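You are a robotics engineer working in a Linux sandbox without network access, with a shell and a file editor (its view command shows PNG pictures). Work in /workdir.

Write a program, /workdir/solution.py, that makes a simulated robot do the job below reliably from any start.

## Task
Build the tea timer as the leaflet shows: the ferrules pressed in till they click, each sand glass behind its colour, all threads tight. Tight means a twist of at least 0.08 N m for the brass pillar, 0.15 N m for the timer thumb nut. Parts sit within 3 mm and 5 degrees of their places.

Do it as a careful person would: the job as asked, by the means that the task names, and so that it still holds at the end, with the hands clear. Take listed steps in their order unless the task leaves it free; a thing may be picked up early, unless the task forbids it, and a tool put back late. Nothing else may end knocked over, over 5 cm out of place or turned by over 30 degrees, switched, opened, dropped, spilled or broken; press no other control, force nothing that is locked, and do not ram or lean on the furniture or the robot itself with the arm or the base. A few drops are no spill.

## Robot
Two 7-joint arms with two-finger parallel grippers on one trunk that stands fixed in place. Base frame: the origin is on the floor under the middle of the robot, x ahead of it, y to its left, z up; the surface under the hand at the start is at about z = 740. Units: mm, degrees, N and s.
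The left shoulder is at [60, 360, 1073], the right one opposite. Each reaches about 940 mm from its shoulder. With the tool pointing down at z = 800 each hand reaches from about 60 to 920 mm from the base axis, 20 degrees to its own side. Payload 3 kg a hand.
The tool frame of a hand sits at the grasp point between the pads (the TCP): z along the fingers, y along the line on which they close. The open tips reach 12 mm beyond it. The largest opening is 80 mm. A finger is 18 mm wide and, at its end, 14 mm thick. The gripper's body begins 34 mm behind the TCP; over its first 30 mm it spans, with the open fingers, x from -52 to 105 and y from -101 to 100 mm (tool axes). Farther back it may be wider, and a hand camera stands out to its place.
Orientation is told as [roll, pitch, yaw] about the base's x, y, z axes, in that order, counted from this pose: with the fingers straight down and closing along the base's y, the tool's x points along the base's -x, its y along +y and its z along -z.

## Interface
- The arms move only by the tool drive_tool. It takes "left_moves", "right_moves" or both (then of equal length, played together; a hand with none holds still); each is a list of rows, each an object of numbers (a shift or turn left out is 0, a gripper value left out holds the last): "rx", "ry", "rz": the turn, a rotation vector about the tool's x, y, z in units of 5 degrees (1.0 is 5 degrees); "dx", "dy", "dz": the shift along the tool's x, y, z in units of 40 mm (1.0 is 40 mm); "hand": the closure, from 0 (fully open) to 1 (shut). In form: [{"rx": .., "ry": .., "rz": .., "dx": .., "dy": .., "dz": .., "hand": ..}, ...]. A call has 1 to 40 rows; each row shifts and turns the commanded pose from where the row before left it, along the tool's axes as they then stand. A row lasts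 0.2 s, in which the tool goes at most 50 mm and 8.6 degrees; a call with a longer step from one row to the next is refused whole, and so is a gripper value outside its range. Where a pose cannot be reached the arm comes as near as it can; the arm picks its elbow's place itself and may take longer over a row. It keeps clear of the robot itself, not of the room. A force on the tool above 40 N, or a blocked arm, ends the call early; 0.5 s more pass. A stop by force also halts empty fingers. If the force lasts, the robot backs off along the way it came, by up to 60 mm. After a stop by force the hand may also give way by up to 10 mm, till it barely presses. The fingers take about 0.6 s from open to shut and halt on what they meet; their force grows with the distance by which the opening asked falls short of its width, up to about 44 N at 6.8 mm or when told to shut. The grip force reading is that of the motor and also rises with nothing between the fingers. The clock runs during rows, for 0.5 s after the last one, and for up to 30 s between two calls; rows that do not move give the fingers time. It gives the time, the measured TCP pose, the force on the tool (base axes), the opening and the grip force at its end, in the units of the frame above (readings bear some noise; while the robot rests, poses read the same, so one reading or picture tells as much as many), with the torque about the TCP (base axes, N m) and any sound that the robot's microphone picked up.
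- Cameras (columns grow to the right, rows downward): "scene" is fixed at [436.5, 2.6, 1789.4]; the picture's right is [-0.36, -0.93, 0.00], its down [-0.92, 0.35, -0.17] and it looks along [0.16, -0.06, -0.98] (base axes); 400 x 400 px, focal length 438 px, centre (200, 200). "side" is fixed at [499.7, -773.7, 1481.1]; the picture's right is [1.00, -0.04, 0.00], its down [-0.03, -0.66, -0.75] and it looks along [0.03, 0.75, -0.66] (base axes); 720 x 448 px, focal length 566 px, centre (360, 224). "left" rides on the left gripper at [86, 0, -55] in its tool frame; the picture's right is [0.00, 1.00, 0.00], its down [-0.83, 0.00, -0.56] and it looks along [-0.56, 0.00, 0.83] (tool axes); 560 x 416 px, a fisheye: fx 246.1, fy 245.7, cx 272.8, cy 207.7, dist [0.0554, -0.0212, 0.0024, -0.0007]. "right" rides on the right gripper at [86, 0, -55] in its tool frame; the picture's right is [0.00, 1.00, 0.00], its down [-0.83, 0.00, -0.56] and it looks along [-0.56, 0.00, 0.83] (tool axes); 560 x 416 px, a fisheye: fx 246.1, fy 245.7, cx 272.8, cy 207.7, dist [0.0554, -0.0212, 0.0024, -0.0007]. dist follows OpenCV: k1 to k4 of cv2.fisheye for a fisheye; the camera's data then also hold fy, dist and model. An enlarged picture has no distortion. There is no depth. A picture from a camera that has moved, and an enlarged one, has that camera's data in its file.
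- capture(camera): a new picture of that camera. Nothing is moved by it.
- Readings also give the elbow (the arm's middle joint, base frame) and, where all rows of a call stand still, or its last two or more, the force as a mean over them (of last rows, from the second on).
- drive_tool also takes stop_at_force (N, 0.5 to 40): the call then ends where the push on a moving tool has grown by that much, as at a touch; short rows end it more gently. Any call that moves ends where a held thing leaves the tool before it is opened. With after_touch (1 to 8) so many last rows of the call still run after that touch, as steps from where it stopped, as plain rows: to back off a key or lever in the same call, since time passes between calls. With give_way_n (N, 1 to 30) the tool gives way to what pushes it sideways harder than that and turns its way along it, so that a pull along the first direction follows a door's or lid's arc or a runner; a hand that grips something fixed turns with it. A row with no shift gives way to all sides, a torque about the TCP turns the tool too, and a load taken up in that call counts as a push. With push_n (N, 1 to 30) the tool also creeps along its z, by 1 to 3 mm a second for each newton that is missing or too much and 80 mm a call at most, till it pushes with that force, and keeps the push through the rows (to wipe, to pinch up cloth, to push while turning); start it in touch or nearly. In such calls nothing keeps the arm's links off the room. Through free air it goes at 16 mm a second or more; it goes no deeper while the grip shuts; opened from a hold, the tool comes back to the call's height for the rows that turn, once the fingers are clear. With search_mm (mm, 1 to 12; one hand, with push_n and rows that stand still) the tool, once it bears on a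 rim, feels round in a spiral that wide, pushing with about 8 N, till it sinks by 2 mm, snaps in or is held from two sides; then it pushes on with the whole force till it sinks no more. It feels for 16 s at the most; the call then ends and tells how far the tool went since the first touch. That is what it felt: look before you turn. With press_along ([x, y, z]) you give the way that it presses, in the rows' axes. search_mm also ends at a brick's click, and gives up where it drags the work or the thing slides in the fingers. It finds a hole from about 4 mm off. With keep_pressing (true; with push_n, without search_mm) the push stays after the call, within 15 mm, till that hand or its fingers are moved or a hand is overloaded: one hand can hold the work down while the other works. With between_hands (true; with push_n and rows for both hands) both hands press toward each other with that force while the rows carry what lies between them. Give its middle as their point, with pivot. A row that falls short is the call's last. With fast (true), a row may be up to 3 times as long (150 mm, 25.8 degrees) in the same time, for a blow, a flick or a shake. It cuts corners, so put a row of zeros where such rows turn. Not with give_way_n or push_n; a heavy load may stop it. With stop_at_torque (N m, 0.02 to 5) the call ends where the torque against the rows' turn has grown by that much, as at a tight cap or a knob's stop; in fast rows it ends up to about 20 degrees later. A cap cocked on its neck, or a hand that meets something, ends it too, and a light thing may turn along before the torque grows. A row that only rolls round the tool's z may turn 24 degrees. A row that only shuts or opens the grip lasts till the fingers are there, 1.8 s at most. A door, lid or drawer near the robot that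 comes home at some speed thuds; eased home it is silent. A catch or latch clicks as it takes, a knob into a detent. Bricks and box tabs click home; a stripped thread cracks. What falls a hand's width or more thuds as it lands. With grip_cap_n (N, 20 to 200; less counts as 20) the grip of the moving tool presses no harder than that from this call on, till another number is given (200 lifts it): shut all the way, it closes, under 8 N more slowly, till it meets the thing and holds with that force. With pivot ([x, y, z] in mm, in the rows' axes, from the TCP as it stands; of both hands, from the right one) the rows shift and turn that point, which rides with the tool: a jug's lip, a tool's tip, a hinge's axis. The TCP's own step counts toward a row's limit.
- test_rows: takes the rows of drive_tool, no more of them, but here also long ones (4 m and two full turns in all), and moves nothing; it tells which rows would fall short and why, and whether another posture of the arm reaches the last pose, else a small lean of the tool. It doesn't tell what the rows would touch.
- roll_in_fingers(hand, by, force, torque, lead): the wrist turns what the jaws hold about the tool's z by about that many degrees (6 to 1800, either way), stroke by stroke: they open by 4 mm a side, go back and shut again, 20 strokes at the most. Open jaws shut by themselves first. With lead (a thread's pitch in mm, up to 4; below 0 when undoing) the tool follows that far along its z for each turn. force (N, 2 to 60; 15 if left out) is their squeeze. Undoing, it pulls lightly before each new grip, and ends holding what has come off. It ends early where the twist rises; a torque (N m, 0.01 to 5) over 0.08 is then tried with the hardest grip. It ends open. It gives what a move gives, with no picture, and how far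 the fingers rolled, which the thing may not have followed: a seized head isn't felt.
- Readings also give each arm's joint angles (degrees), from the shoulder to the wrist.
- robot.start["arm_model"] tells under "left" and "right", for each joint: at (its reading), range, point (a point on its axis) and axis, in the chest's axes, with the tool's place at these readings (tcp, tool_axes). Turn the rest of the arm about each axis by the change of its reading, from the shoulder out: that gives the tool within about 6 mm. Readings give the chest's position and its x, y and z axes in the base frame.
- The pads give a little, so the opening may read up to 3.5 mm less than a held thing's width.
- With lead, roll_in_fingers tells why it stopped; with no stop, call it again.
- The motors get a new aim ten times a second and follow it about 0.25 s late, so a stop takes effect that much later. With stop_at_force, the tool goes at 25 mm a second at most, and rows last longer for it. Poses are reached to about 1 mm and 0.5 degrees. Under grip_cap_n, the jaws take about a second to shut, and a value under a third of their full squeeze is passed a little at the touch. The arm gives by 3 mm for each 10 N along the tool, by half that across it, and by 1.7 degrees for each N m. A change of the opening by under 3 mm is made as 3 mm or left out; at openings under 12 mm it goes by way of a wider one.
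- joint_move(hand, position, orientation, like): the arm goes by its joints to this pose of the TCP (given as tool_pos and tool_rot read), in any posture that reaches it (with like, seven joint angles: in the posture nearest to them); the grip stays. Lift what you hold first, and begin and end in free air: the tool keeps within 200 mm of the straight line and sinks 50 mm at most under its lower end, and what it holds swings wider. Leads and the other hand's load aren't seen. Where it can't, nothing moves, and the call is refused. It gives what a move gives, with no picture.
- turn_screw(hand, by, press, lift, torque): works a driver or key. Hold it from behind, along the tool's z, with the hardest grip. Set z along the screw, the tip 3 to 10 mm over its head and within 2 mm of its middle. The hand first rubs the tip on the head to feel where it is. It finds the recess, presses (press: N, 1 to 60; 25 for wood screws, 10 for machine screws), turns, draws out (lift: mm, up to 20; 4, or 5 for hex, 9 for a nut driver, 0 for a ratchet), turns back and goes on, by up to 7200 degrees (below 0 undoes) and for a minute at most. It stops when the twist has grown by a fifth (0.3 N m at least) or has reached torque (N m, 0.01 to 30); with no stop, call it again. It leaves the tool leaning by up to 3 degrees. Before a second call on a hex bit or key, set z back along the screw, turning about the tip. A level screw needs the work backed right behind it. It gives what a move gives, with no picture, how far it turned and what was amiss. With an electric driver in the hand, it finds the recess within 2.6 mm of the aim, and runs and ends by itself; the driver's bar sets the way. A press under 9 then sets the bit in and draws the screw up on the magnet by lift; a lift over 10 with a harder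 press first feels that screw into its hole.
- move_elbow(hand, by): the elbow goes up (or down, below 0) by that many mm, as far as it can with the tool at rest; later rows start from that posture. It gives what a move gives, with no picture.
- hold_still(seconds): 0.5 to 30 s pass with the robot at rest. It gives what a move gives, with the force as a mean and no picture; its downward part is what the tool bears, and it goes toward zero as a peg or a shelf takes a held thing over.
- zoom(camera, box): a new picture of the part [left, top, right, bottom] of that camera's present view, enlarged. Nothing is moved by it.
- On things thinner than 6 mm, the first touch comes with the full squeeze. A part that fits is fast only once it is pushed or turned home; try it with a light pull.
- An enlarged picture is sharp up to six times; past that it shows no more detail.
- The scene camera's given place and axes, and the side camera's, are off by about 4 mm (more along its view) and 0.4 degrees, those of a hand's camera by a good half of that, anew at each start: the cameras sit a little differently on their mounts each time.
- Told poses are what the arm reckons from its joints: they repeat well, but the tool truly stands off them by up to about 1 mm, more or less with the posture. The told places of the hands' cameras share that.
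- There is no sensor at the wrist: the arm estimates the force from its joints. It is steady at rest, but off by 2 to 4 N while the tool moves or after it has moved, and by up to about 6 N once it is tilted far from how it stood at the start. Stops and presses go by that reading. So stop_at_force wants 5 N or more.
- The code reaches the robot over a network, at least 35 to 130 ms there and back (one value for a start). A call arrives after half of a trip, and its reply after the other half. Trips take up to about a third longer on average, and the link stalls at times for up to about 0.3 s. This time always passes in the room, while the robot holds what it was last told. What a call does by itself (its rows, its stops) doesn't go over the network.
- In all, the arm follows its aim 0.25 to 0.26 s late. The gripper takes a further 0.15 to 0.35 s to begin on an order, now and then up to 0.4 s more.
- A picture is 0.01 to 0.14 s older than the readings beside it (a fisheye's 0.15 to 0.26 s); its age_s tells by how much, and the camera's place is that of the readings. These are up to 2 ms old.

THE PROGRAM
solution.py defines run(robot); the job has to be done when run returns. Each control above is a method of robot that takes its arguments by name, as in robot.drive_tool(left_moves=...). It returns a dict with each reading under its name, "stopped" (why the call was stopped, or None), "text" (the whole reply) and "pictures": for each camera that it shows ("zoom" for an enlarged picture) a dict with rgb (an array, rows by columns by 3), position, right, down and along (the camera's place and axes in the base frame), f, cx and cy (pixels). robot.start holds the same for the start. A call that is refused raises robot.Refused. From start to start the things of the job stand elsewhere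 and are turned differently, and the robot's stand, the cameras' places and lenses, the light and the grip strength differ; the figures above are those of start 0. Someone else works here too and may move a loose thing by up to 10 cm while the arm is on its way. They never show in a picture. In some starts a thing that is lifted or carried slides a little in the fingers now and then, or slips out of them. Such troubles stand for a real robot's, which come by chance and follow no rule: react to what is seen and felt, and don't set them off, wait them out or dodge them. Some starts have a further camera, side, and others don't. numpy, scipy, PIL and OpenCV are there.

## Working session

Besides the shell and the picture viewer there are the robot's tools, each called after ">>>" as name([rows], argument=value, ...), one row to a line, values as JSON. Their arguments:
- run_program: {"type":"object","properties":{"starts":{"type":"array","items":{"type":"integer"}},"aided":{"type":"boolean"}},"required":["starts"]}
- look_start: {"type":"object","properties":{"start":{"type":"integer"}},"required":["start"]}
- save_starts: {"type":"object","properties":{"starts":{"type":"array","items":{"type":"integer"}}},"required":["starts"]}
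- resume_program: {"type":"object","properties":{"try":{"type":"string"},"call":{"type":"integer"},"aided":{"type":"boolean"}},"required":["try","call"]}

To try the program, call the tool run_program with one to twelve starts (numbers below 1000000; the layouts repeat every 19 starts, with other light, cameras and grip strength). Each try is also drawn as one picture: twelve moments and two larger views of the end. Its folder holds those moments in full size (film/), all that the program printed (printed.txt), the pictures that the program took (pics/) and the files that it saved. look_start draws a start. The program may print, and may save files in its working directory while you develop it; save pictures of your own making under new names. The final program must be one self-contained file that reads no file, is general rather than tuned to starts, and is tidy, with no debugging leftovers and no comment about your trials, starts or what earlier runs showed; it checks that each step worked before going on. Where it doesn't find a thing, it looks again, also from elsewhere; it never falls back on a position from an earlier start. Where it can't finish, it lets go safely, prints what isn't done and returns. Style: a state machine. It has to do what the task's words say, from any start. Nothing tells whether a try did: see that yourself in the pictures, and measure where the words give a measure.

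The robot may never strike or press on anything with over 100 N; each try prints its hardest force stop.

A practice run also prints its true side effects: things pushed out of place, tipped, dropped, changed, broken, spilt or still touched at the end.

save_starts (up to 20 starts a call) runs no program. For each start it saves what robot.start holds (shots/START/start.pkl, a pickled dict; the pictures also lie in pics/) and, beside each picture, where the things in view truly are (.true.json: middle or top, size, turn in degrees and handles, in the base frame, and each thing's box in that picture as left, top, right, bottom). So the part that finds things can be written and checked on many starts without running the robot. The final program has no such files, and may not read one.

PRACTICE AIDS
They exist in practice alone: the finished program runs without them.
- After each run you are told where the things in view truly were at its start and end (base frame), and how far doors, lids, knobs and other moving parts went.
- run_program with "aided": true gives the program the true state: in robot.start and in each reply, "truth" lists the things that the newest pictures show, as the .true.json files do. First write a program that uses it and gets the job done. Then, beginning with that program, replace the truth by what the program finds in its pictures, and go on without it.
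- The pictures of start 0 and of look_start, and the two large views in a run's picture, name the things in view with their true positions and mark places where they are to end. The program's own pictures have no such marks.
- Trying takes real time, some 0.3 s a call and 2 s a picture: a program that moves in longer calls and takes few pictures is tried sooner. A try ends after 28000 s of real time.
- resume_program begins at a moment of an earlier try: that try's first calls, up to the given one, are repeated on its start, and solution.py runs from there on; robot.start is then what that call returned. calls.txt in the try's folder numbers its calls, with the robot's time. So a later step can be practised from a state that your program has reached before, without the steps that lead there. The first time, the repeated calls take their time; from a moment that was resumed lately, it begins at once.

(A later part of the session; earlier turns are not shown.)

>>> run_program(starts=[8], aided=true)

```text
start 8: the program ran to its end; ended at 20 s after 30 calls; force stops 0; side effects: none; picture: runs/002_start8/film.png
truly, at the start (base frame, mm): timer base middle [654.0, 107.0, 756.0], turned 2.0 degrees; green sand glass middle [739.0, 290.0, 791.0], turned -66.0 degrees; yellow sand glass middle [761.0, 240.0, 791.0], turned -66.0 degrees; red sand glass middle [717.0, 341.0, 791.0], turned -66.0 degrees; walnut bar middle [543.0, -144.0, 747.0], turned -72.0 degrees; brass pillar middle [758.0, -180.0, 804.0], turned -75.0 degrees; timer thumb nut middle [823.0, 40.0, 748.0], turned -120.0 degrees; brass pillar middle [778.0, -257.0, 804.0], turned -75.0 degrees; timer thumb nut middle [723.0, -53.0, 748.0], turned 69.0 degrees; brass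 ferrule middle [482.0, 145.0, 749.0], turned 80.0 degrees; brass ferrule middle [580.0, 256.0, 749.0], turned 2.0 degrees; brass ferrule middle [647.0, 208.0, 749.0], turned -99.0 degrees; glass holder middle [739.0, 290.0, 752.0], turned -66.0 degrees; caddy middle [500.0, -830.0, 775.0], turned 0.0 degrees
truly, at the end (base frame, mm): timer base middle [654.0, 107.0, 756.0], turned 2.0 degrees; green sand glass middle [739.0, 290.0, 791.0], turned -66.0 degrees; yellow sand glass middle [761.0, 240.0, 791.0], turned -66.0 degrees; red sand glass middle [717.0, 341.0, 791.0], turned -66.0 degrees; walnut bar middle [543.0, -144.0, 747.0], turned -72.0 degrees; brass pillar middle [758.0, -180.0, 804.0], turned -75.0 degrees; timer thumb nut middle [823.0, 40.0, 748.0], turned -120.0 degrees; brass pillar middle [778.0, -257.0, 804.0], turned -75.0 degrees; timer thumb nut middle [723.0, -53.0, 748.0], turned 69.0 degrees; brass ferrule middle [482.0, 145.0, 749.0], turned 80.0 degrees; brass ferrule middle [580.0, 256.0, 749.0], turned 2.0 degrees; brass ferrule middle [647.0, 208.0, 749.0], turned -99.0 degrees; pillar board middle [768.0, -218.0, 750.0], turned -75.0 degrees
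ft_elbow: [7.9, 324.9, 1393.9]
right_tool_pos: [399.8, -559.7, 1050.1]
right_tool_rot: [0.0, 0.0, 0.1]
right_ft_force: [-1.3, -0.8, 2.3]
right_ft_torque: [0.22, -0.41, 0.11]
right_finger_gap: 80.1
right_gripper_force: 0.0
right_joint angles: [-32.2, -25.6, 1.7, 148.1, 0.8, 57.5, -31.2]
right_elbow: [8.9, -325.1, 1394.1]
chest position: [0.2, -0.1, 1073.0]
chest axes: [[1.0, 0.0002, -0.0001], [-0.0002, 1.0, 0.0], [0.0001, 0.0, 1.0]]
time: 15.5
left_tool_pos: [399.9, 559.4, 1050.0]
left_tool_rot: [-0.1, 0.1, 0.0]
left_ft_force: [-0.7, 0.6, -0.6]
left_ft_torque: [-0.05, -0.21, -0.1]
left_finger_gap: 80.1
left_gripper_force: 0.0
left_joint angles: [-31.9, -25.5, 1.4, 148.0, 0.7, 57.7, -31.0]
left_elbow: [9.1, 325.8, 1393.9]
right_tool_pos: [700.0, -219.8, 929.7]
right_tool_rot: [0.0, 0.1, 0.0]
right_ft_force: [1.2, 0.4, 3.0]
right_ft_torque: [0.08, 0.03, 0.06]
right_finger_gap: 80.1
right_gripper_force: 0.0
right_joint angles: [13.9, 27.2, -1.7, 102.1, 1.0, 50.8, 11.7]
right_elbow: [271.9, -310.0, 1316.0]
chest position: [0.2, -0.0, 1073.0]
chest axes: [[1.0, 0.0002, 0.0], [-0.0002, 1.0, 0.0], [0.0, 0.0, 1.0]]
time: 17.4
left_tool_pos: [400.1, 559.7, 1049.8]
left_tool_rot: [-0.1, 0.1, 0.0]
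left_ft_force: [-0.2, -0.1, -0.2]
left_ft_torque: [-0.16, -0.18, 0.0]
left_finger_gap: 80.1
left_gripper_force: 0.1
left_joint angles: [-31.9, -25.5, 1.4, 148.0, 0.7, 57.7, -31.0]
left_elbow: [9.1, 325.8, 1393.9]
right_tool_pos: [723.2, -53.0, 799.6]
right_tool_rot: [0.0, 0.1, 0.1]
right_ft_force: [0.4, 0.4, 0.5]
right_ft_torque: [-0.1, 0.07, 0.07]
right_finger_gap: 80.1
right_gripper_force: 0.0
right_joint angles: [26.7, 52.5, -2.4, 79.1, 2.6, 48.5, 23.4]
right_elbow: [329.9, -228.1, 1200.2]
chest position: [0.2, 0.1, 1073.0]
chest axes: [[1.0, 0.0001, 0.0], [-0.0001, 1.0, 0.0], [0.0, 0.0, 1.0]]
time: 19.9
left_tool_pos: [400.0, 559.5, 1049.8]
left_tool_rot: [-0.1, 0.1, 0.0]
left_ft_force: [0.4, 0.3, -0.2]
left_ft_torque: [-0.18, 0.03, -0.12]
left_finger_gap: 80.1
left_gripper_force: 0.0
left_joint angles: [-31.9, -25.5, 1.4, 148.0, 0.7, 57.7, -31.0]
left_elbow: [9.1, 325.8, 1393.9]
right_tool_pos: [543.1, -144.4, 850.4]
right_tool_rot: [0.1, -0.2, 0.3]
right_ft_force: [1.1, 1.7, 0.5]
right_ft_torque: [-0.02, 0.06, -0.01]
right_finger_gap: 80.1
right_gripper_force: 0.0
right_joint angles: [36.3, 18.5, -11.7, 131.7, 7.3, 30.1, 18.6]
right_elbow: [212.1, -268.9, 1346.9]
chest position: [0.2, -0.1, 1073.0]
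chest axes: [[1.0, -0.0001, 0.0], [0.0001, 1.0, 0.0], [0.0, 0.0, 1.0]]
```

```bash
cd /workdir; ls -R runs/002_start8; cat runs/002_start8/calls.txt; grep -n "^\[\|^{" runs/002_start8/printed.txt | cut -c1-600
```

```text
runs/002_start8:
calls.txt
film
film.png
pics
printed.txt
solution.py

runs/002_start8/film:
00_0s.png
01_0s.png
02_3s.png
03_3s.png
04_3s.png
05_8s.png
06_8s.png
07_16s.png
08_16s.png
09_16s.png
10_20s.png
11_20s.png

runs/002_start8/pics:
000_left.json
000_left.png
000_right.json
000_right.png
000_scene.json
000_scene.png
000_side.json
000_side.png
003_scene.json
003_scene.png
004_zoom.json
004_zoom.png
005_zoom.json
005_zoom.png
006_zoom.json
006_zoom.png
007_zoom.json
007_zoom.png
008_zoom.json
008_zoom.png
009_zoom.json
009_zoom.png
010_zoom.json
010_zoom.png
011_zoom.json
011_zoom.png
013_left.json
013_left.png
014_zoom.json
014_zoom.png
015_zoom.json
015_zoom.png
018_left.json
018_left.png
019_zoom.json
019_zoom.png
021_left.json
021_left.png
022_zoom.json
022_zoom.png
026_right.json
026_right.png
027_zoom.json
027_zoom.png
029_right.json
029_right.png
030_zoom.json
030_zoom.png
032_right.json
032_right.png
1 1.6 s joint_move
2 2.6 s joint_move
3 2.7 s capture
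4 2.8 s zoom
5 3.0 s zoom
6 3.1 s zoom
7 3.2 s zoom
8 3.3 s zoom
9 3.4 s zoom
10 3.5 s zoom
11 3.6 s zoom
12 6.0 s joint_move
13 6.1 s capture
14 6.2 s zoom
15 6.4 s zoom
16 8.5 s joint_move
17 8.6 s capture
18 8.7 s zoom
19 10.6 s joint_move
20 10.7 s capture
21 10.8 s zoom
22 13.1 s joint_move
23 15.5 s joint_move
24 15.6 s capture
25 15.7 s zoom
26 17.4 s joint_move
27 17.5 s capture
28 17.6 s zoom
29 19.9 s joint_move
30 20.0 s capture
1:[{'name': 'timer base', 'centre': [654.0, 107.0, 756.0], 'size': [196.0, 80.0, 32.0], 'yaw': 2.0, 'tilt': 0, 'foot_top_z': [740.0, 772.0]}, {'name': 'green sand glass', 'centre': [739.0, 290.0, 791.0], 'size': [20.0, 20.0, 90.0], 'yaw': -66.0, 'tilt': 0, 'foot_top_z': [746.0, 836.0]}, {'name': 'yellow sand glass', 'centre': [761.0, 240.0, 791.0], 'size': [20.0, 20.0, 90.0], 'yaw': -66.0, 'tilt': 0, 'foot_top_z': [746.0, 836.0]}, {'name': 'red sand glass', 'centre': [717.0, 341.0, 791.0], 'size': [20.0, 20.0, 90.0], 'yaw': -66.0, 'tilt': 0, 'foot_top_z': [746.0, 836.0]}, {'name': 'walnut bar'
2:['Refused', 'start']
42:[100, 0, 280, 130] {'position': array([ 371.7,  -38.6, 1862.8]), 'right': array([ 0.2013, -0.9795,  0.    ]), 'down': array([-0.9491, -0.195 , -0.2474]), 'along': array([ 0.2424,  0.0498, -0.9689]), 'f': 919.1, 'cx': 222.2, 'cy': 444.4, 'age_s': 0.076, 'rgb': (400, 400, 3)}
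43:[100, 10, 195, 80] {'position': array([ 371.7,  -38.6, 1862.8]), 'right': array([ 0.2013, -0.9795,  0.    ]), 'down': array([-0.9491, -0.195 , -0.2474]), 'along': array([ 0.2424,  0.0498, -0.9689]), 'f': 1741.5, 'cx': 421.1, 'cy': 842.1, 'age_s': 0.066, 'rgb': (400, 400, 3)}
44:[185, 10, 280, 80] {'position': array([ 371.7,  -38.6, 1862.8]), 'right': array([ 0.2013, -0.9795,  0.    ]), 'down': array([-0.9491, -0.195 , -0.2474]), 'along': array([ 0.2424,  0.0498, -0.9689]), 'f': 1741.5, 'cx': 63.2, 'cy': 842.1, 'age_s': 0.09, 'rgb': (400, 400, 3)}
45:[100, 60, 195, 130] {'position': array([ 371.7,  -38.6, 1862.8]), 'right': array([ 0.2013, -0.9795,  0.    ]), 'down': array([-0.9491, -0.195 , -0.2474]), 'along': array([ 0.2424,  0.0498, -0.9689]), 'f': 1741.5, 'cx': 421.1, 'cy': 642.1, 'age_s': 0.123, 'rgb': (400, 400, 3)}
46:[185, 60, 280, 130] {'position': array([ 371.7,  -38.6, 1862.8]), 'right': array([ 0.2013, -0.9795,  0.    ]), 'down': array([-0.9491, -0.195 , -0.2474]), 'along': array([ 0.2424,  0.0498, -0.9689]), 'f': 1741.5, 'cx': 63.2, 'cy': 642.1, 'age_s': 0.09, 'rgb': (400, 400, 3)}
47:[135, 150, 205, 235] {'position': array([ 371.7,  -38.6, 1862.8]), 'right': array([ 0.2013, -0.9795,  0.    ]), 'down': array([-0.9491, -0.195 , -0.2474]), 'along': array([ 0.2424,  0.0498, -0.9689]), 'f': 1946.4, 'cx': 341.2, 'cy': 235.3, 'age_s': 0.066, 'rgb': (400, 400, 3)}
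48:[70, 125, 150, 180] {'position': array([ 371.7,  -38.6, 1862.8]), 'right': array([ 0.2013, -0.9795,  0.    ]), 'down': array([-0.9491, -0.195 , -0.2474]), 'along': array([ 0.2424,  0.0498, -0.9689]), 'f': 2068.0, 'cx': 650.0, 'cy': 437.5, 'age_s': 0.09, 'rgb': (400, 400, 3)}
49:[250, 150, 325, 200] {'position': array([ 371.7,  -38.6, 1862.8]), 'right': array([ 0.2013, -0.9795,  0.    ]), 'down': array([-0.9491, -0.195 , -0.2474]), 'along': array([ 0.2424,  0.0498, -0.9689]), 'f': 2205.9, 'cx': -266.7, 'cy': 333.3, 'age_s': 0.066, 'rgb': (400, 400, 3)}
71:[180, 100, 380, 250] {'position': array([615.8, 288.9, 985.7]), 'right': array([-2.7e-03,  1.0e+00,  1.0e-04]), 'down': array([0.828 , 0.0022, 0.5607]), 'along': array([ 0.5607,  0.0016, -0.828 ]), 'f': 617.5, 'cx': 257.4, 'cy': 375.2, 'age_s': 0.245, 'rgb': (560, 560, 3)}
72:[230, 150, 330, 250] {'position': array([615.8, 288.9, 985.6]), 'right': array([-0.0027,  1.    ,  0.    ]), 'down': array([0.828 , 0.0022, 0.5607]), 'along': array([ 0.5607,  0.0016, -0.828 ]), 'f': 1339.1, 'cx': 238.4, 'cy': 324.0, 'age_s': 0.222, 'rgb': (560, 560, 3)}
```

```bash
cd /workdir; cat > dev/m.py <<'E'
import sys, cv2, numpy as np
# usage: m.py out cols cell files...
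out=sys.argv[1]; cols=int(sys.argv[2]); cell=int(sys.argv[3]); fs=sys.argv[4:]
ims=[]
for f in fs:
    im=cv2.imread(f); h,w=im.shape[:2]; s=cell/w
    im=cv2.resize(im,(cell,int(h*s)),interpolation=cv2.INTER_CUBIC if s>1 else cv2.INTER_AREA)
    cv2.putText(im,f.split('/')[-1][:-4],(3,14),0,0.45,(255,0,255),1)
    ims.append(im)
rows=[]
for i in range(0,len(ims),cols):
    r=ims[i:i+cols]; H=max(a.shape[0] for a in r)
    row=np.zeros((H,cols*cell,3),np.uint8)
    for j,a in enumerate(r): row[:a.shape[0],j*cell:(j+1)*cell]=a
    rows.append(row)
cv2.imwrite(out,np.vstack(rows))
E
P=runs/002_start8/pics; python3 dev/m.py view/a.png 2 750 $P/005_zoom.png $P/006_zoom.png $P/007_zoom.png $P/008_zoom.png; python3 dev/m.py view/b.png 3 520 $P/009_zoom.png $P/010_zoom.png $P/011_zoom.png $P/013_left.png $P/014_zoom.png $P/018_left.png $P/019_zoom.png $P/021_left.png $P/022_zoom.png;  python3 dev/m.py view/c.png 3 520 $P/026_right.png $P/027_zoom.png $P/029_right.png $P/030_zoom.png $P/032_right.png
```

```text
(no output)
```

View /workdir/view/a.png

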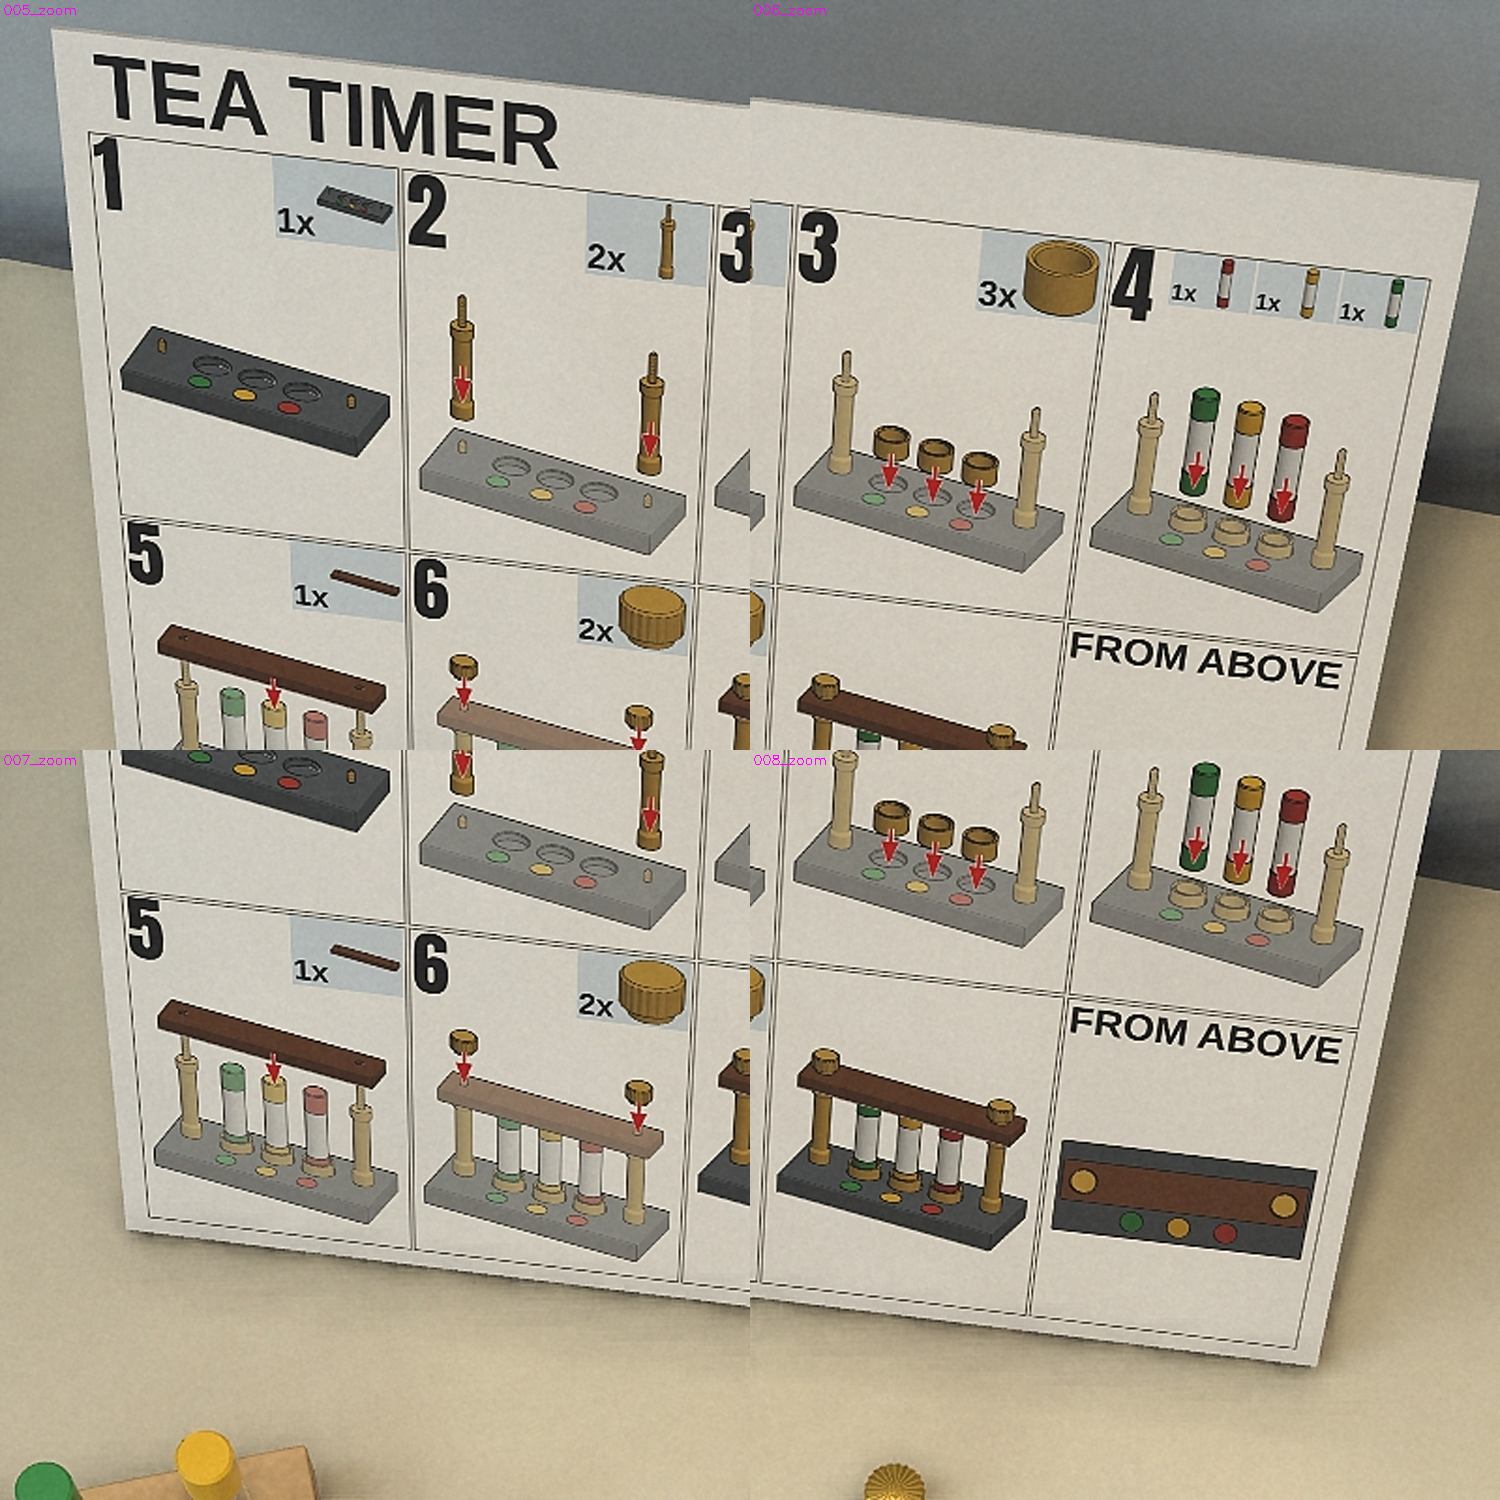

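View /workdir/view/b.png

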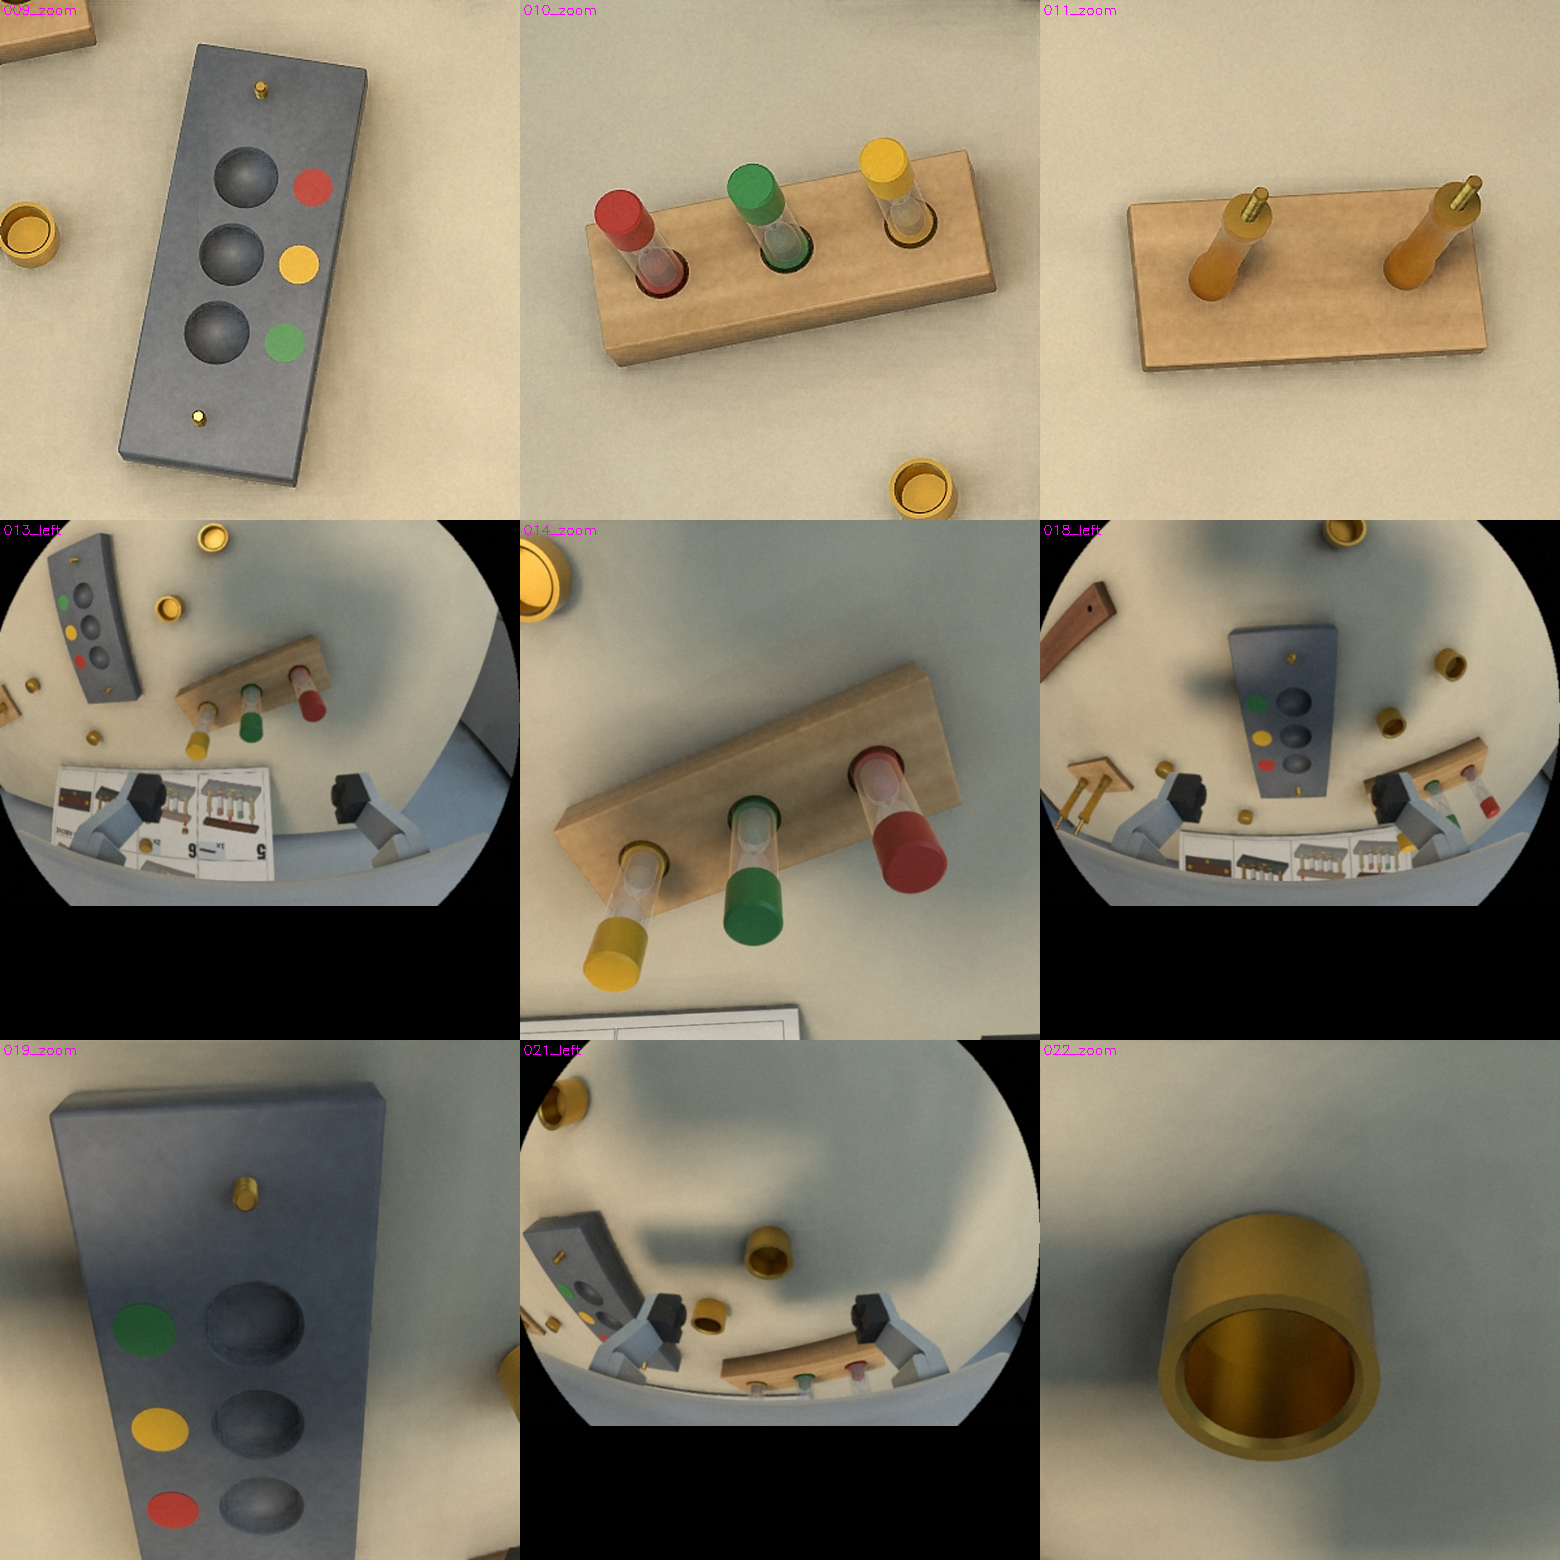

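View /workdir/view/c.png

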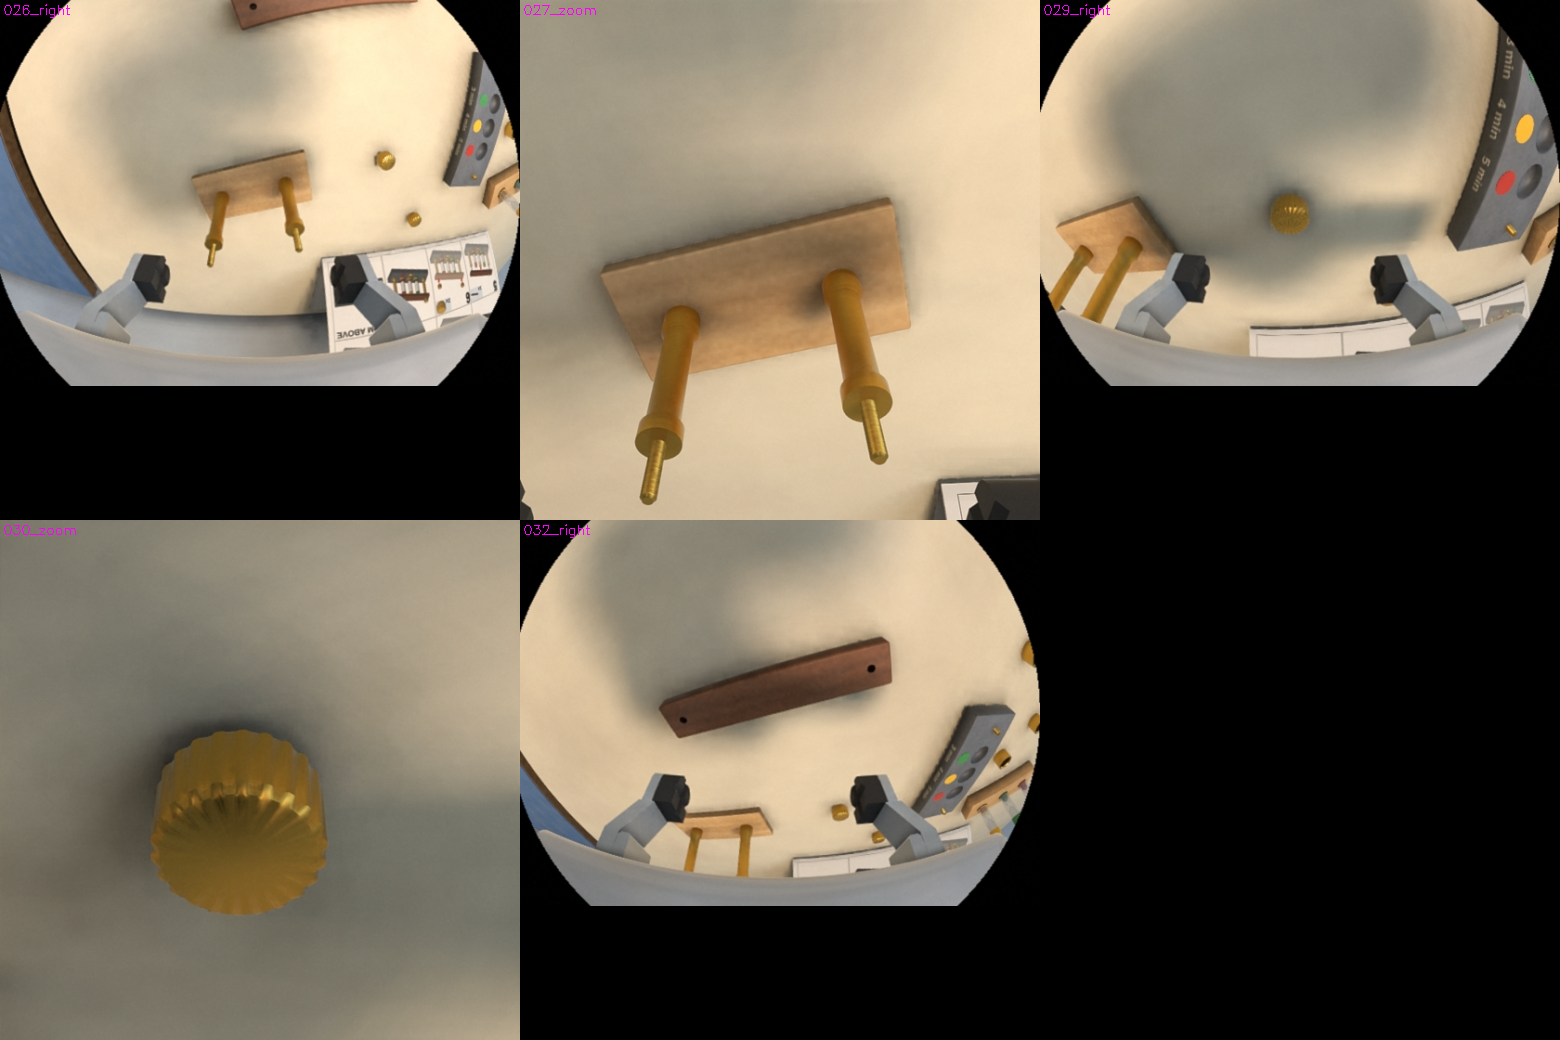

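```bash
cd /workdir; cat > dev/common.py <<'E'
import numpy as np, cv2, pickle
from scipy.spatial.transform import Rotation as Rot
R0=np.diag([-1.,1,-1])
def rmat(rpy): return Rot.from_euler('xyz',rpy,degrees=True).as_matrix()@R0
def rpy(R): return Rot.from_matrix(R@R0).as_euler('xyz',degrees=True)
def project(c,P):
    d=np.atleast_2d(P)-np.array(c['position'])
    x,y,z=d@np.array(c['right']),d@np.array(c['down']),d@np.array(c['along'])
    if c.get('model')=='fisheye':
        r=np.hypot(x,y)+1e-9; th=np.arctan2(r,z); k=c['dist']
        td=th*(1+k[0]*th**2+k[1]*th**4+k[2]*th**6+k[3]*th**8)
        return np.stack([c['cx']+c['f']*td*x/r,c['cy']+c['fy']*td*y/r],-1)
    return np.stack([c['cx']+c['f']*x/z,c['cy']+c['f']*y/z],-1)
E
cp dev/common.py solution.py; cat >> solution.py <<'E'
def run(robot):
    def jm(h,p,o):
        r=robot.joint_move(hand=h,position=list(p),orientation=list(o)); print(h,r[h+'_tool_pos'],r[h+'_tool_rot']); return r
    def zoom_at(cam,P,half):
        c=robot.capture(camera=cam)['pictures'][cam]
        u=project(c,np.array(P,float))[0]
        return robot.zoom(camera=cam,box=[u[0]-half,u[1]-half,u[0]+half,u[1]+half])
    # right camera looks level at the left hand
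    jm('left',[550,250,950],[0,0,0])
    # right tool pitched so that its camera is level and looks along +y
    Rr=Rot.from_euler('z',90,degrees=True).as_matrix()@rmat([0,-50,0])
    jm('right',[550,-120,1060],rpy(Rr))
    zoom_at('right',[550,250,1010],85)
    jm('left',[550,250,950],[0,0,90])
    zoom_at('right',[550,250,1010],85)
    jm('left',[550,250,950],[0,0,-90])
    zoom_at('right',[550,250,1010],85)
    robot.drive_tool(left_moves=[{'hand':1.0}])
    zoom_at('right',[550,250,960],30)
    jm('left',[550,250,950],[0,0,0])
    zoom_at('right',[550,250,960],30)
    jm('left',[550,250,1000],[-90,0,0])
    zoom_at('right',[550,280,1000],85)
    r=robot.capture(camera='left')
    zoom_at('left',r['left_tool_pos'],50)
    jm('left',[400,560,1050],[0,0,0])
    # side view of pillars and base
    Rr=rmat([0,-35,0])
    jm('right',[640,-218,900],rpy(Rr))
    zoom_at('right',[768,-218,805],70)
    jm('right',[600,-218,1000],[0,0,0])
    Rr=Rot.from_euler('z',90,degrees=True).as_matrix()@rmat([0,-20,0])
    jm('right',[654,30,880],rpy(Rr))
    zoom_at('right',[654,107,762],125)
    zoom_at('right',[654,107,762],40)
    Rr=Rot.from_euler('z',90,degrees=True).as_matrix()@rmat([0,34,0])
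    jm('right',[654,160,900],rpy(Rr))
    zoom_at('right',[654,107,762],125)
    zoom_at('right',[654,107,762],40)
E
```

```text
(no output)
```

>>> run_program(starts=[8], aided=true)

```text
start 8: the program crashed; ended at 20 s after 20 calls; force stops 0; side effects: none; picture: runs/003_start8/film.png
truly, at the start (base frame, mm): timer base middle [654.0, 107.0, 756.0], turned 2.0 degrees; green sand glass middle [739.0, 290.0, 791.0], turned -66.0 degrees; yellow sand glass middle [761.0, 240.0, 791.0], turned -66.0 degrees; red sand glass middle [717.0, 341.0, 791.0], turned -66.0 degrees; walnut bar middle [543.0, -144.0, 747.0], turned -72.0 degrees; brass pillar middle [758.0, -180.0, 804.0], turned -75.0 degrees; timer thumb nut middle [823.0, 40.0, 748.0], turned -120.0 degrees; brass pillar middle [778.0, -257.0, 804.0], turned -75.0 degrees; timer thumb nut middle [723.0, -53.0, 748.0], turned 69.0 degrees; brass ferrule middle [482.0, 145.0, 749.0], turned 80.0 degrees; brass ferrule middle [580.0, 256.0, 749.0], turned 2.0 degrees; brass ferrule middle [647.0, 208.0, 749.0], turned -99.0 degrees; glass holder middle [739.0, 290.0, 752.0], turned -66.0 degrees; caddy middle [500.0, -830.0, 775.0], turned 0.0 degrees
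truly, at the end (base frame, mm): timer base middle [654.0, 107.0, 756.0], turned 2.0 degrees; green sand glass middle [739.0, 290.0, 791.0], turned -66.0 degrees; yellow sand glass middle [761.0, 240.0, 791.0], turned -66.0 degrees; red sand glass middle [717.0, 341.0, 791.0], turned -66.0 degrees; walnut bar middle [543.0, -144.0, 747.0], turned -72.0 degrees; brass pillar middle [758.0, -180.0, 804.0], turned -75.0 degrees; timer thumb nut middle [823.0, 40.0, 748.0], turned -120.0 degrees; brass pillar middle [778.0, -257.0, 804.0], turned -75.0 degrees; timer thumb nut middle [723.0, -53.0, 748.0], turned 69.0 degrees; brass ferrule middle [482.0, 145.0, 749.0], turned 80.0 degrees; brass ferrule middle [580.0, 256.0, 749.0], turned 2.0 degrees; brass ferrule middle [647.0, 208.0, 749.0], turned -99.0 degrees; glass holder middle [739.0, 290.0, 752.0], turned -66.0 degrees; pillar board middle [768.0, -218.0, 750.0], turned -75.0 degrees
left [549.9, 249.3, 950.0] [0.2, 0.0, 0.1]
right [549.6, -119.4, 1059.4] [0.1, -50.0, 90.0]
left [549.4, 249.8, 949.7] [0.0, 0.1, 90.1]
left [550.4, 249.9, 950.0] [0.1, 0.0, -90.0]
left [550.1, 249.6, 950.0] [0.1, -0.1, -0.1]
left [550.1, 249.8, 1000.0] [-90.1, -0.1, 0.0]
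Traceback (most recent call last):
  File "solution.py", line 38, in run
    zoom_at('left',r['left_tool_pos'],50)
                   ~^^^^^^^^^^^^^^^^^
KeyError: 'left_tool_pos'
```

```bash
cd /workdir; P=runs/003_start8/pics; ls $P/*zoom.png; python3 dev/m.py view/a.png 3 520 $P/*zoom.png
```

```text
runs/003_start8/pics/004_zoom.png
runs/003_start8/pics/008_zoom.png
runs/003_start8/pics/011_zoom.png
runs/003_start8/pics/015_zoom.png
runs/003_start8/pics/018_zoom.png
runs/003_start8/pics/022_zoom.png
```

View /workdir/view/a.png

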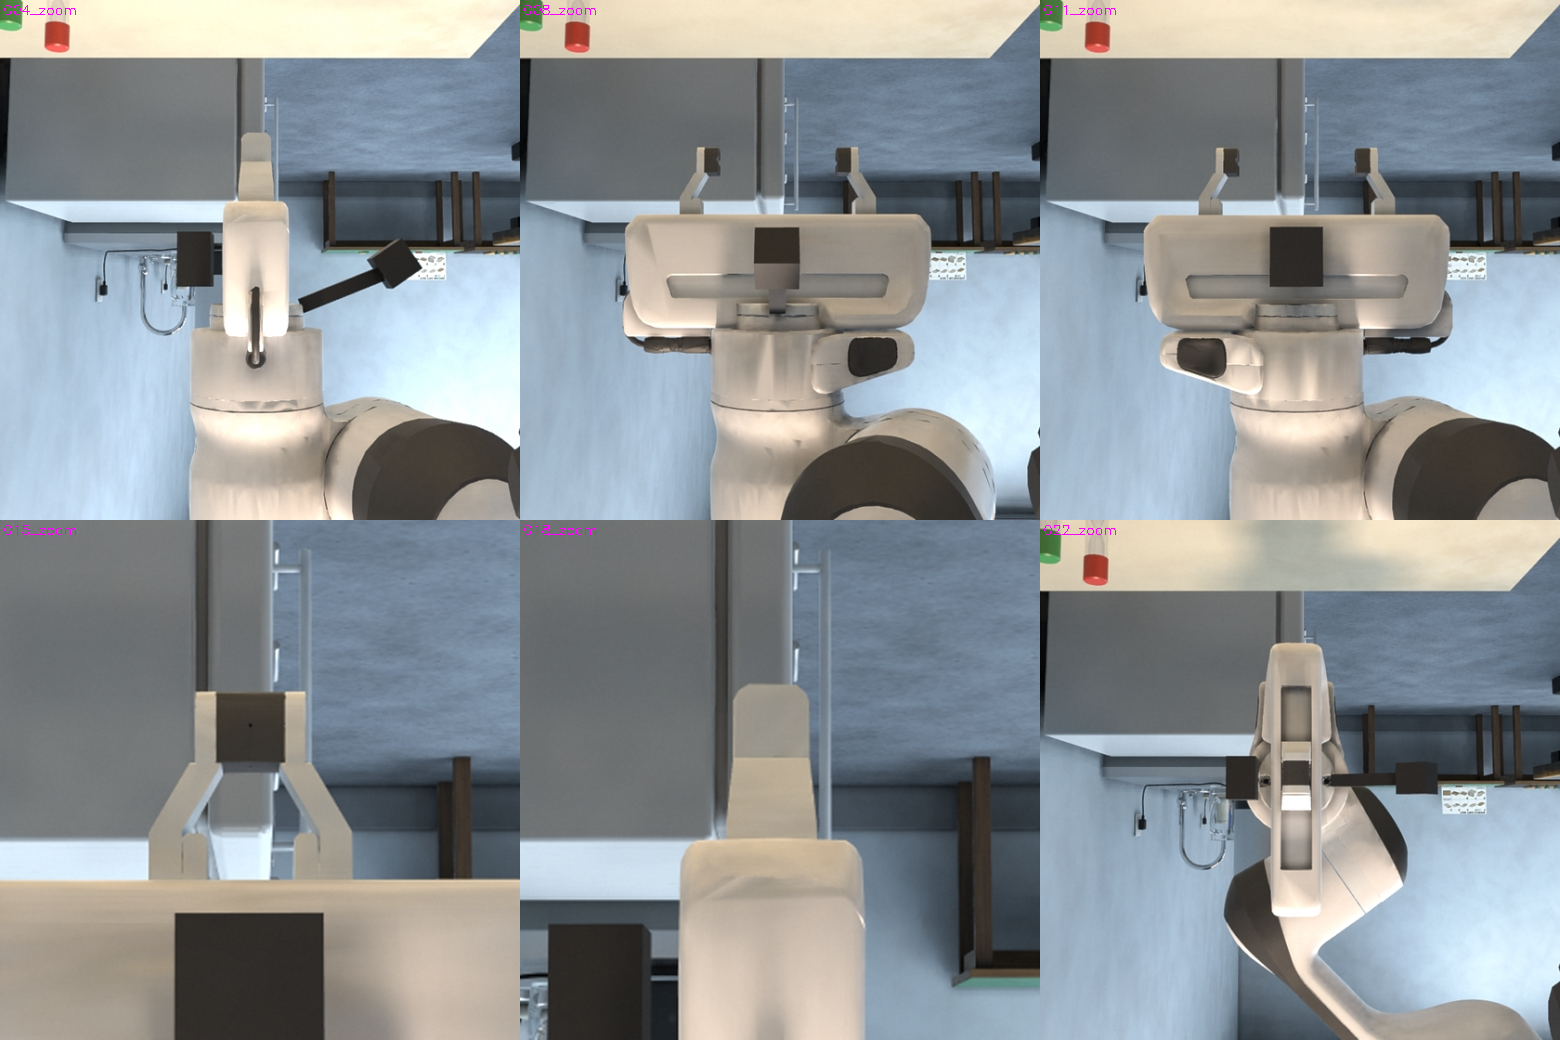

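```bash
cd /workdir; cat > dev/vis.py <<'E'
import json, numpy as np, cv2, sys
sys.path.insert(0,'/workdir/dev')
from common import *
def load(p):
    c=json.load(open(p+'.json')); c={k:(np.array(v) if isinstance(v,list) else v) for k,v in c.items()}
    c['rgb']=cv2.imread(p+'.png')[:,:,::-1].copy(); return c
def ray(c,uv):
    uv=np.atleast_2d(uv).astype(float)
    d=((uv[:,0:1]-c['cx'])/c['f'])*c['right']+((uv[:,1:2]-c['cy'])/c['f'])*c['down']+c['along']
    return d/np.linalg.norm(d,axis=1,keepdims=True)
def hit(c,uv,p0,n):
    d=ray(c,uv); t=((np.array(p0)-c['position'])@n)/(d@np.array(n,float)); return c['position']+t[:,None]*d
def rect(c,o,ex,ey,xr,yr,s,grid=10):
    xs=np.arange(xr[0],xr[1],1/s); ys=np.arange(yr[1],yr[0],-1/s)
    X,Y=np.meshgrid(xs,ys); P=np.array(o,float)+X.reshape(-1,1)*np.array(ex)+Y.reshape(-1,1)*np.array(ey)
    u=project(c,P).astype(np.float32).reshape(*X.shape,2)
    im=cv2.remap(c['rgb'],u[...,0]-.5,u[...,1]-.5,cv2.INTER_CUBIC)[:,:,::-1].copy()
    if grid:
        ov=im.copy()
        for x in np.arange(np.ceil(xr[0]/grid)*grid,xr[1],grid):
            i=int(round((x-xr[0])*s)); cv2.line(ov,(i,0),(i,im.shape[0]),(255,255,0),1)
        for y in np.arange(np.ceil(yr[0]/grid)*grid,yr[1],grid):
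            i=int(round((yr[1]-y)*s)); cv2.line(ov,(0,i),(im.shape[1],i),(255,255,0),1)
        im=cv2.addWeighted(im,.7,ov,.3,0)
        for x in np.arange(np.ceil(xr[0]/grid)*grid,xr[1],grid):
            cv2.putText(im,'%d'%x,(int((x-xr[0])*s),10),0,.35,(255,0,255),1)
        for y in np.arange(np.ceil(yr[0]/grid)*grid,yr[1],grid):
            cv2.putText(im,'%d'%y,(0,int((yr[1]-y)*s)),0,.35,(255,0,255),1)
    return im
E
cat > dev/t1.py <<'E'
from vis import *
P='/workdir/runs/003_start8/pics/'
a=rect(load(P+'004_zoom'),[549.9,249.3,950],[-1,0,0],[0,0,1],(-70,120),(-20,150),4)
b=rect(load(P+'015_zoom'),[550.4,249.9,950],[-1,0,0],[0,0,1],(-40,40),(-20,48),10,5)
cv2.imwrite('/workdir/view/a.png',np.hstack([a,b]))
E
cd dev; python3 t1.py; cd ..
cp dev/common.py solution.py; cat >> solution.py <<'E'
def run(robot):
    def jm(h,p,o):
        r=robot.joint_move(hand=h,position=list(p),orientation=list(o)); print(h,r[h+'_tool_pos'],r[h+'_tool_rot']); return r
    def zoom_at(cam,P,half):
        c=robot.capture(camera=cam)['pictures'][cam]
        u=project(c,np.array(P,float))[0]
        return robot.zoom(camera=cam,box=[u[0]-half,u[1]-half,u[0]+half,u[1]+half])
    jm('left',[400,560,1050],[0,0,0])
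    Rr=rmat([0,-35,0])
    jm('right',[640,-218,900],rpy(Rr))
    jm('right',[640,-218,830],rpy(Rr))
    zoom_at('right',[768,-218,805],70)
    jm('right',[600,-218,1000],[0,0,0])
    Rr=Rot.from_euler('z',90,degrees=True).as_matrix()@rmat([0,-20,0])
    jm('right',[654,20,900],rpy(Rr))
    jm('right',[654,20,800],rpy(Rr))
    zoom_at('right',[654,107,762],125)
    zoom_at('right',[654,107,762],40)
    zoom_at('right',[729,116,762],25)
    Rr=Rot.from_euler('z',90,degrees=True).as_matrix()@rmat([0,0,0])
    jm('right',[654,190,900],rpy(Rr))
    zoom_at('right',[654,107,762],125)
    zoom_at('right',[654,107,762],40)
    zoom_at('right',[647,208,750],25)
    jm('right',[620,-144,900],[0,0,0])
    zoom_at('right',[543,-144,755],125)
    jm('right',[600,-53,900],rpy(rmat([0,-35,0])))
    jm('right',[620,-53,790],rpy(rmat([0,-35,0])))
    zoom_at('right',[723,-53,748],25)
E
```

```text
(no output)
```

>>> run_program(starts=[8], aided=true)

```text
start 8: the program crashed; ended at 13 s after 15 calls; force stops 0; side effects: none; picture: runs/004_start8/film.png
truly, at the start (base frame, mm): timer base middle [654.0, 107.0, 756.0], turned 2.0 degrees; green sand glass middle [739.0, 290.0, 791.0], turned -66.0 degrees; yellow sand glass middle [761.0, 240.0, 791.0], turned -66.0 degrees; red sand glass middle [717.0, 341.0, 791.0], turned -66.0 degrees; walnut bar middle [543.0, -144.0, 747.0], turned -72.0 degrees; brass pillar middle [758.0, -180.0, 804.0], turned -75.0 degrees; timer thumb nut middle [823.0, 40.0, 748.0], turned -120.0 degrees; brass pillar middle [778.0, -257.0, 804.0], turned -75.0 degrees; timer thumb nut middle [723.0, -53.0, 748.0], turned 69.0 degrees; brass ferrule middle [482.0, 145.0, 749.0], turned 80.0 degrees; brass ferrule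 middle [580.0, 256.0, 749.0], turned 2.0 degrees; brass ferrule middle [647.0, 208.0, 749.0], turned -99.0 degrees; glass holder middle [739.0, 290.0, 752.0], turned -66.0 degrees; caddy middle [500.0, -830.0, 775.0], turned 0.0 degrees
truly, at the end (base frame, mm): timer base middle [654.0, 107.0, 756.0], turned 2.0 degrees; green sand glass middle [739.0, 290.0, 791.0], turned -66.0 degrees; yellow sand glass middle [761.0, 240.0, 791.0], turned -66.0 degrees; red sand glass middle [717.0, 341.0, 791.0], turned -66.0 degrees; walnut bar middle [543.0, -144.0, 747.0], turned -72.0 degrees; brass pillar middle [758.0, -180.0, 804.0], turned -75.0 degrees; timer thumb nut middle [823.0, 40.0, 748.0], turned -120.0 degrees; brass pillar middle [778.0, -257.0, 804.0], turned -75.0 degrees; timer thumb nut middle [723.0, -53.0, 748.0], turned 69.0 degrees; brass ferrule middle [482.0, 145.0, 749.0], turned 80.0 degrees; brass ferrule middle [580.0, 256.0, 749.0], turned 2.0 degrees; brass ferrule middle [647.0, 208.0, 749.0], turned -99.0 degrees; pillar board middle [768.0, -218.0, 750.0], turned -75.0 degrees; glass holder middle [739.0, 290.0, 752.0], turned -66.0 degrees; leaflet middle [989.0, 113.0, 873.0], turned -86.0 degrees
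left [399.3, 559.9, 1049.9] [0.0, -0.1, 0.2]
right [639.6, -217.9, 900.3] [0.1, -35.2, -0.2]
right [640.3, -218.0, 829.7] [-0.1, -35.1, -0.2]
right [600.1, -218.3, 1000.0] [0.1, -0.1, 0.0]
right [653.8, 19.9, 900.3] [-0.3, -19.8, 90.3]
right [654.6, 19.9, 799.8] [-0.1, -20.1, 90.0]
Traceback (most recent call last):
  File "solution.py", line 34, in run
    jm('right',[654,190,900],rpy(Rr))
    ~~^^^^^^^^^^^^^^^^^^^^^^^^^^^^^^^
  File "solution.py", line 16, in jm
    r=robot.joint_move(hand=h,position=list(p),orientation=list(o)); print(h,r[h+'_tool_pos'],r[h+'_tool_rot']); return r
Refused: it found no way there; nothing moved
```

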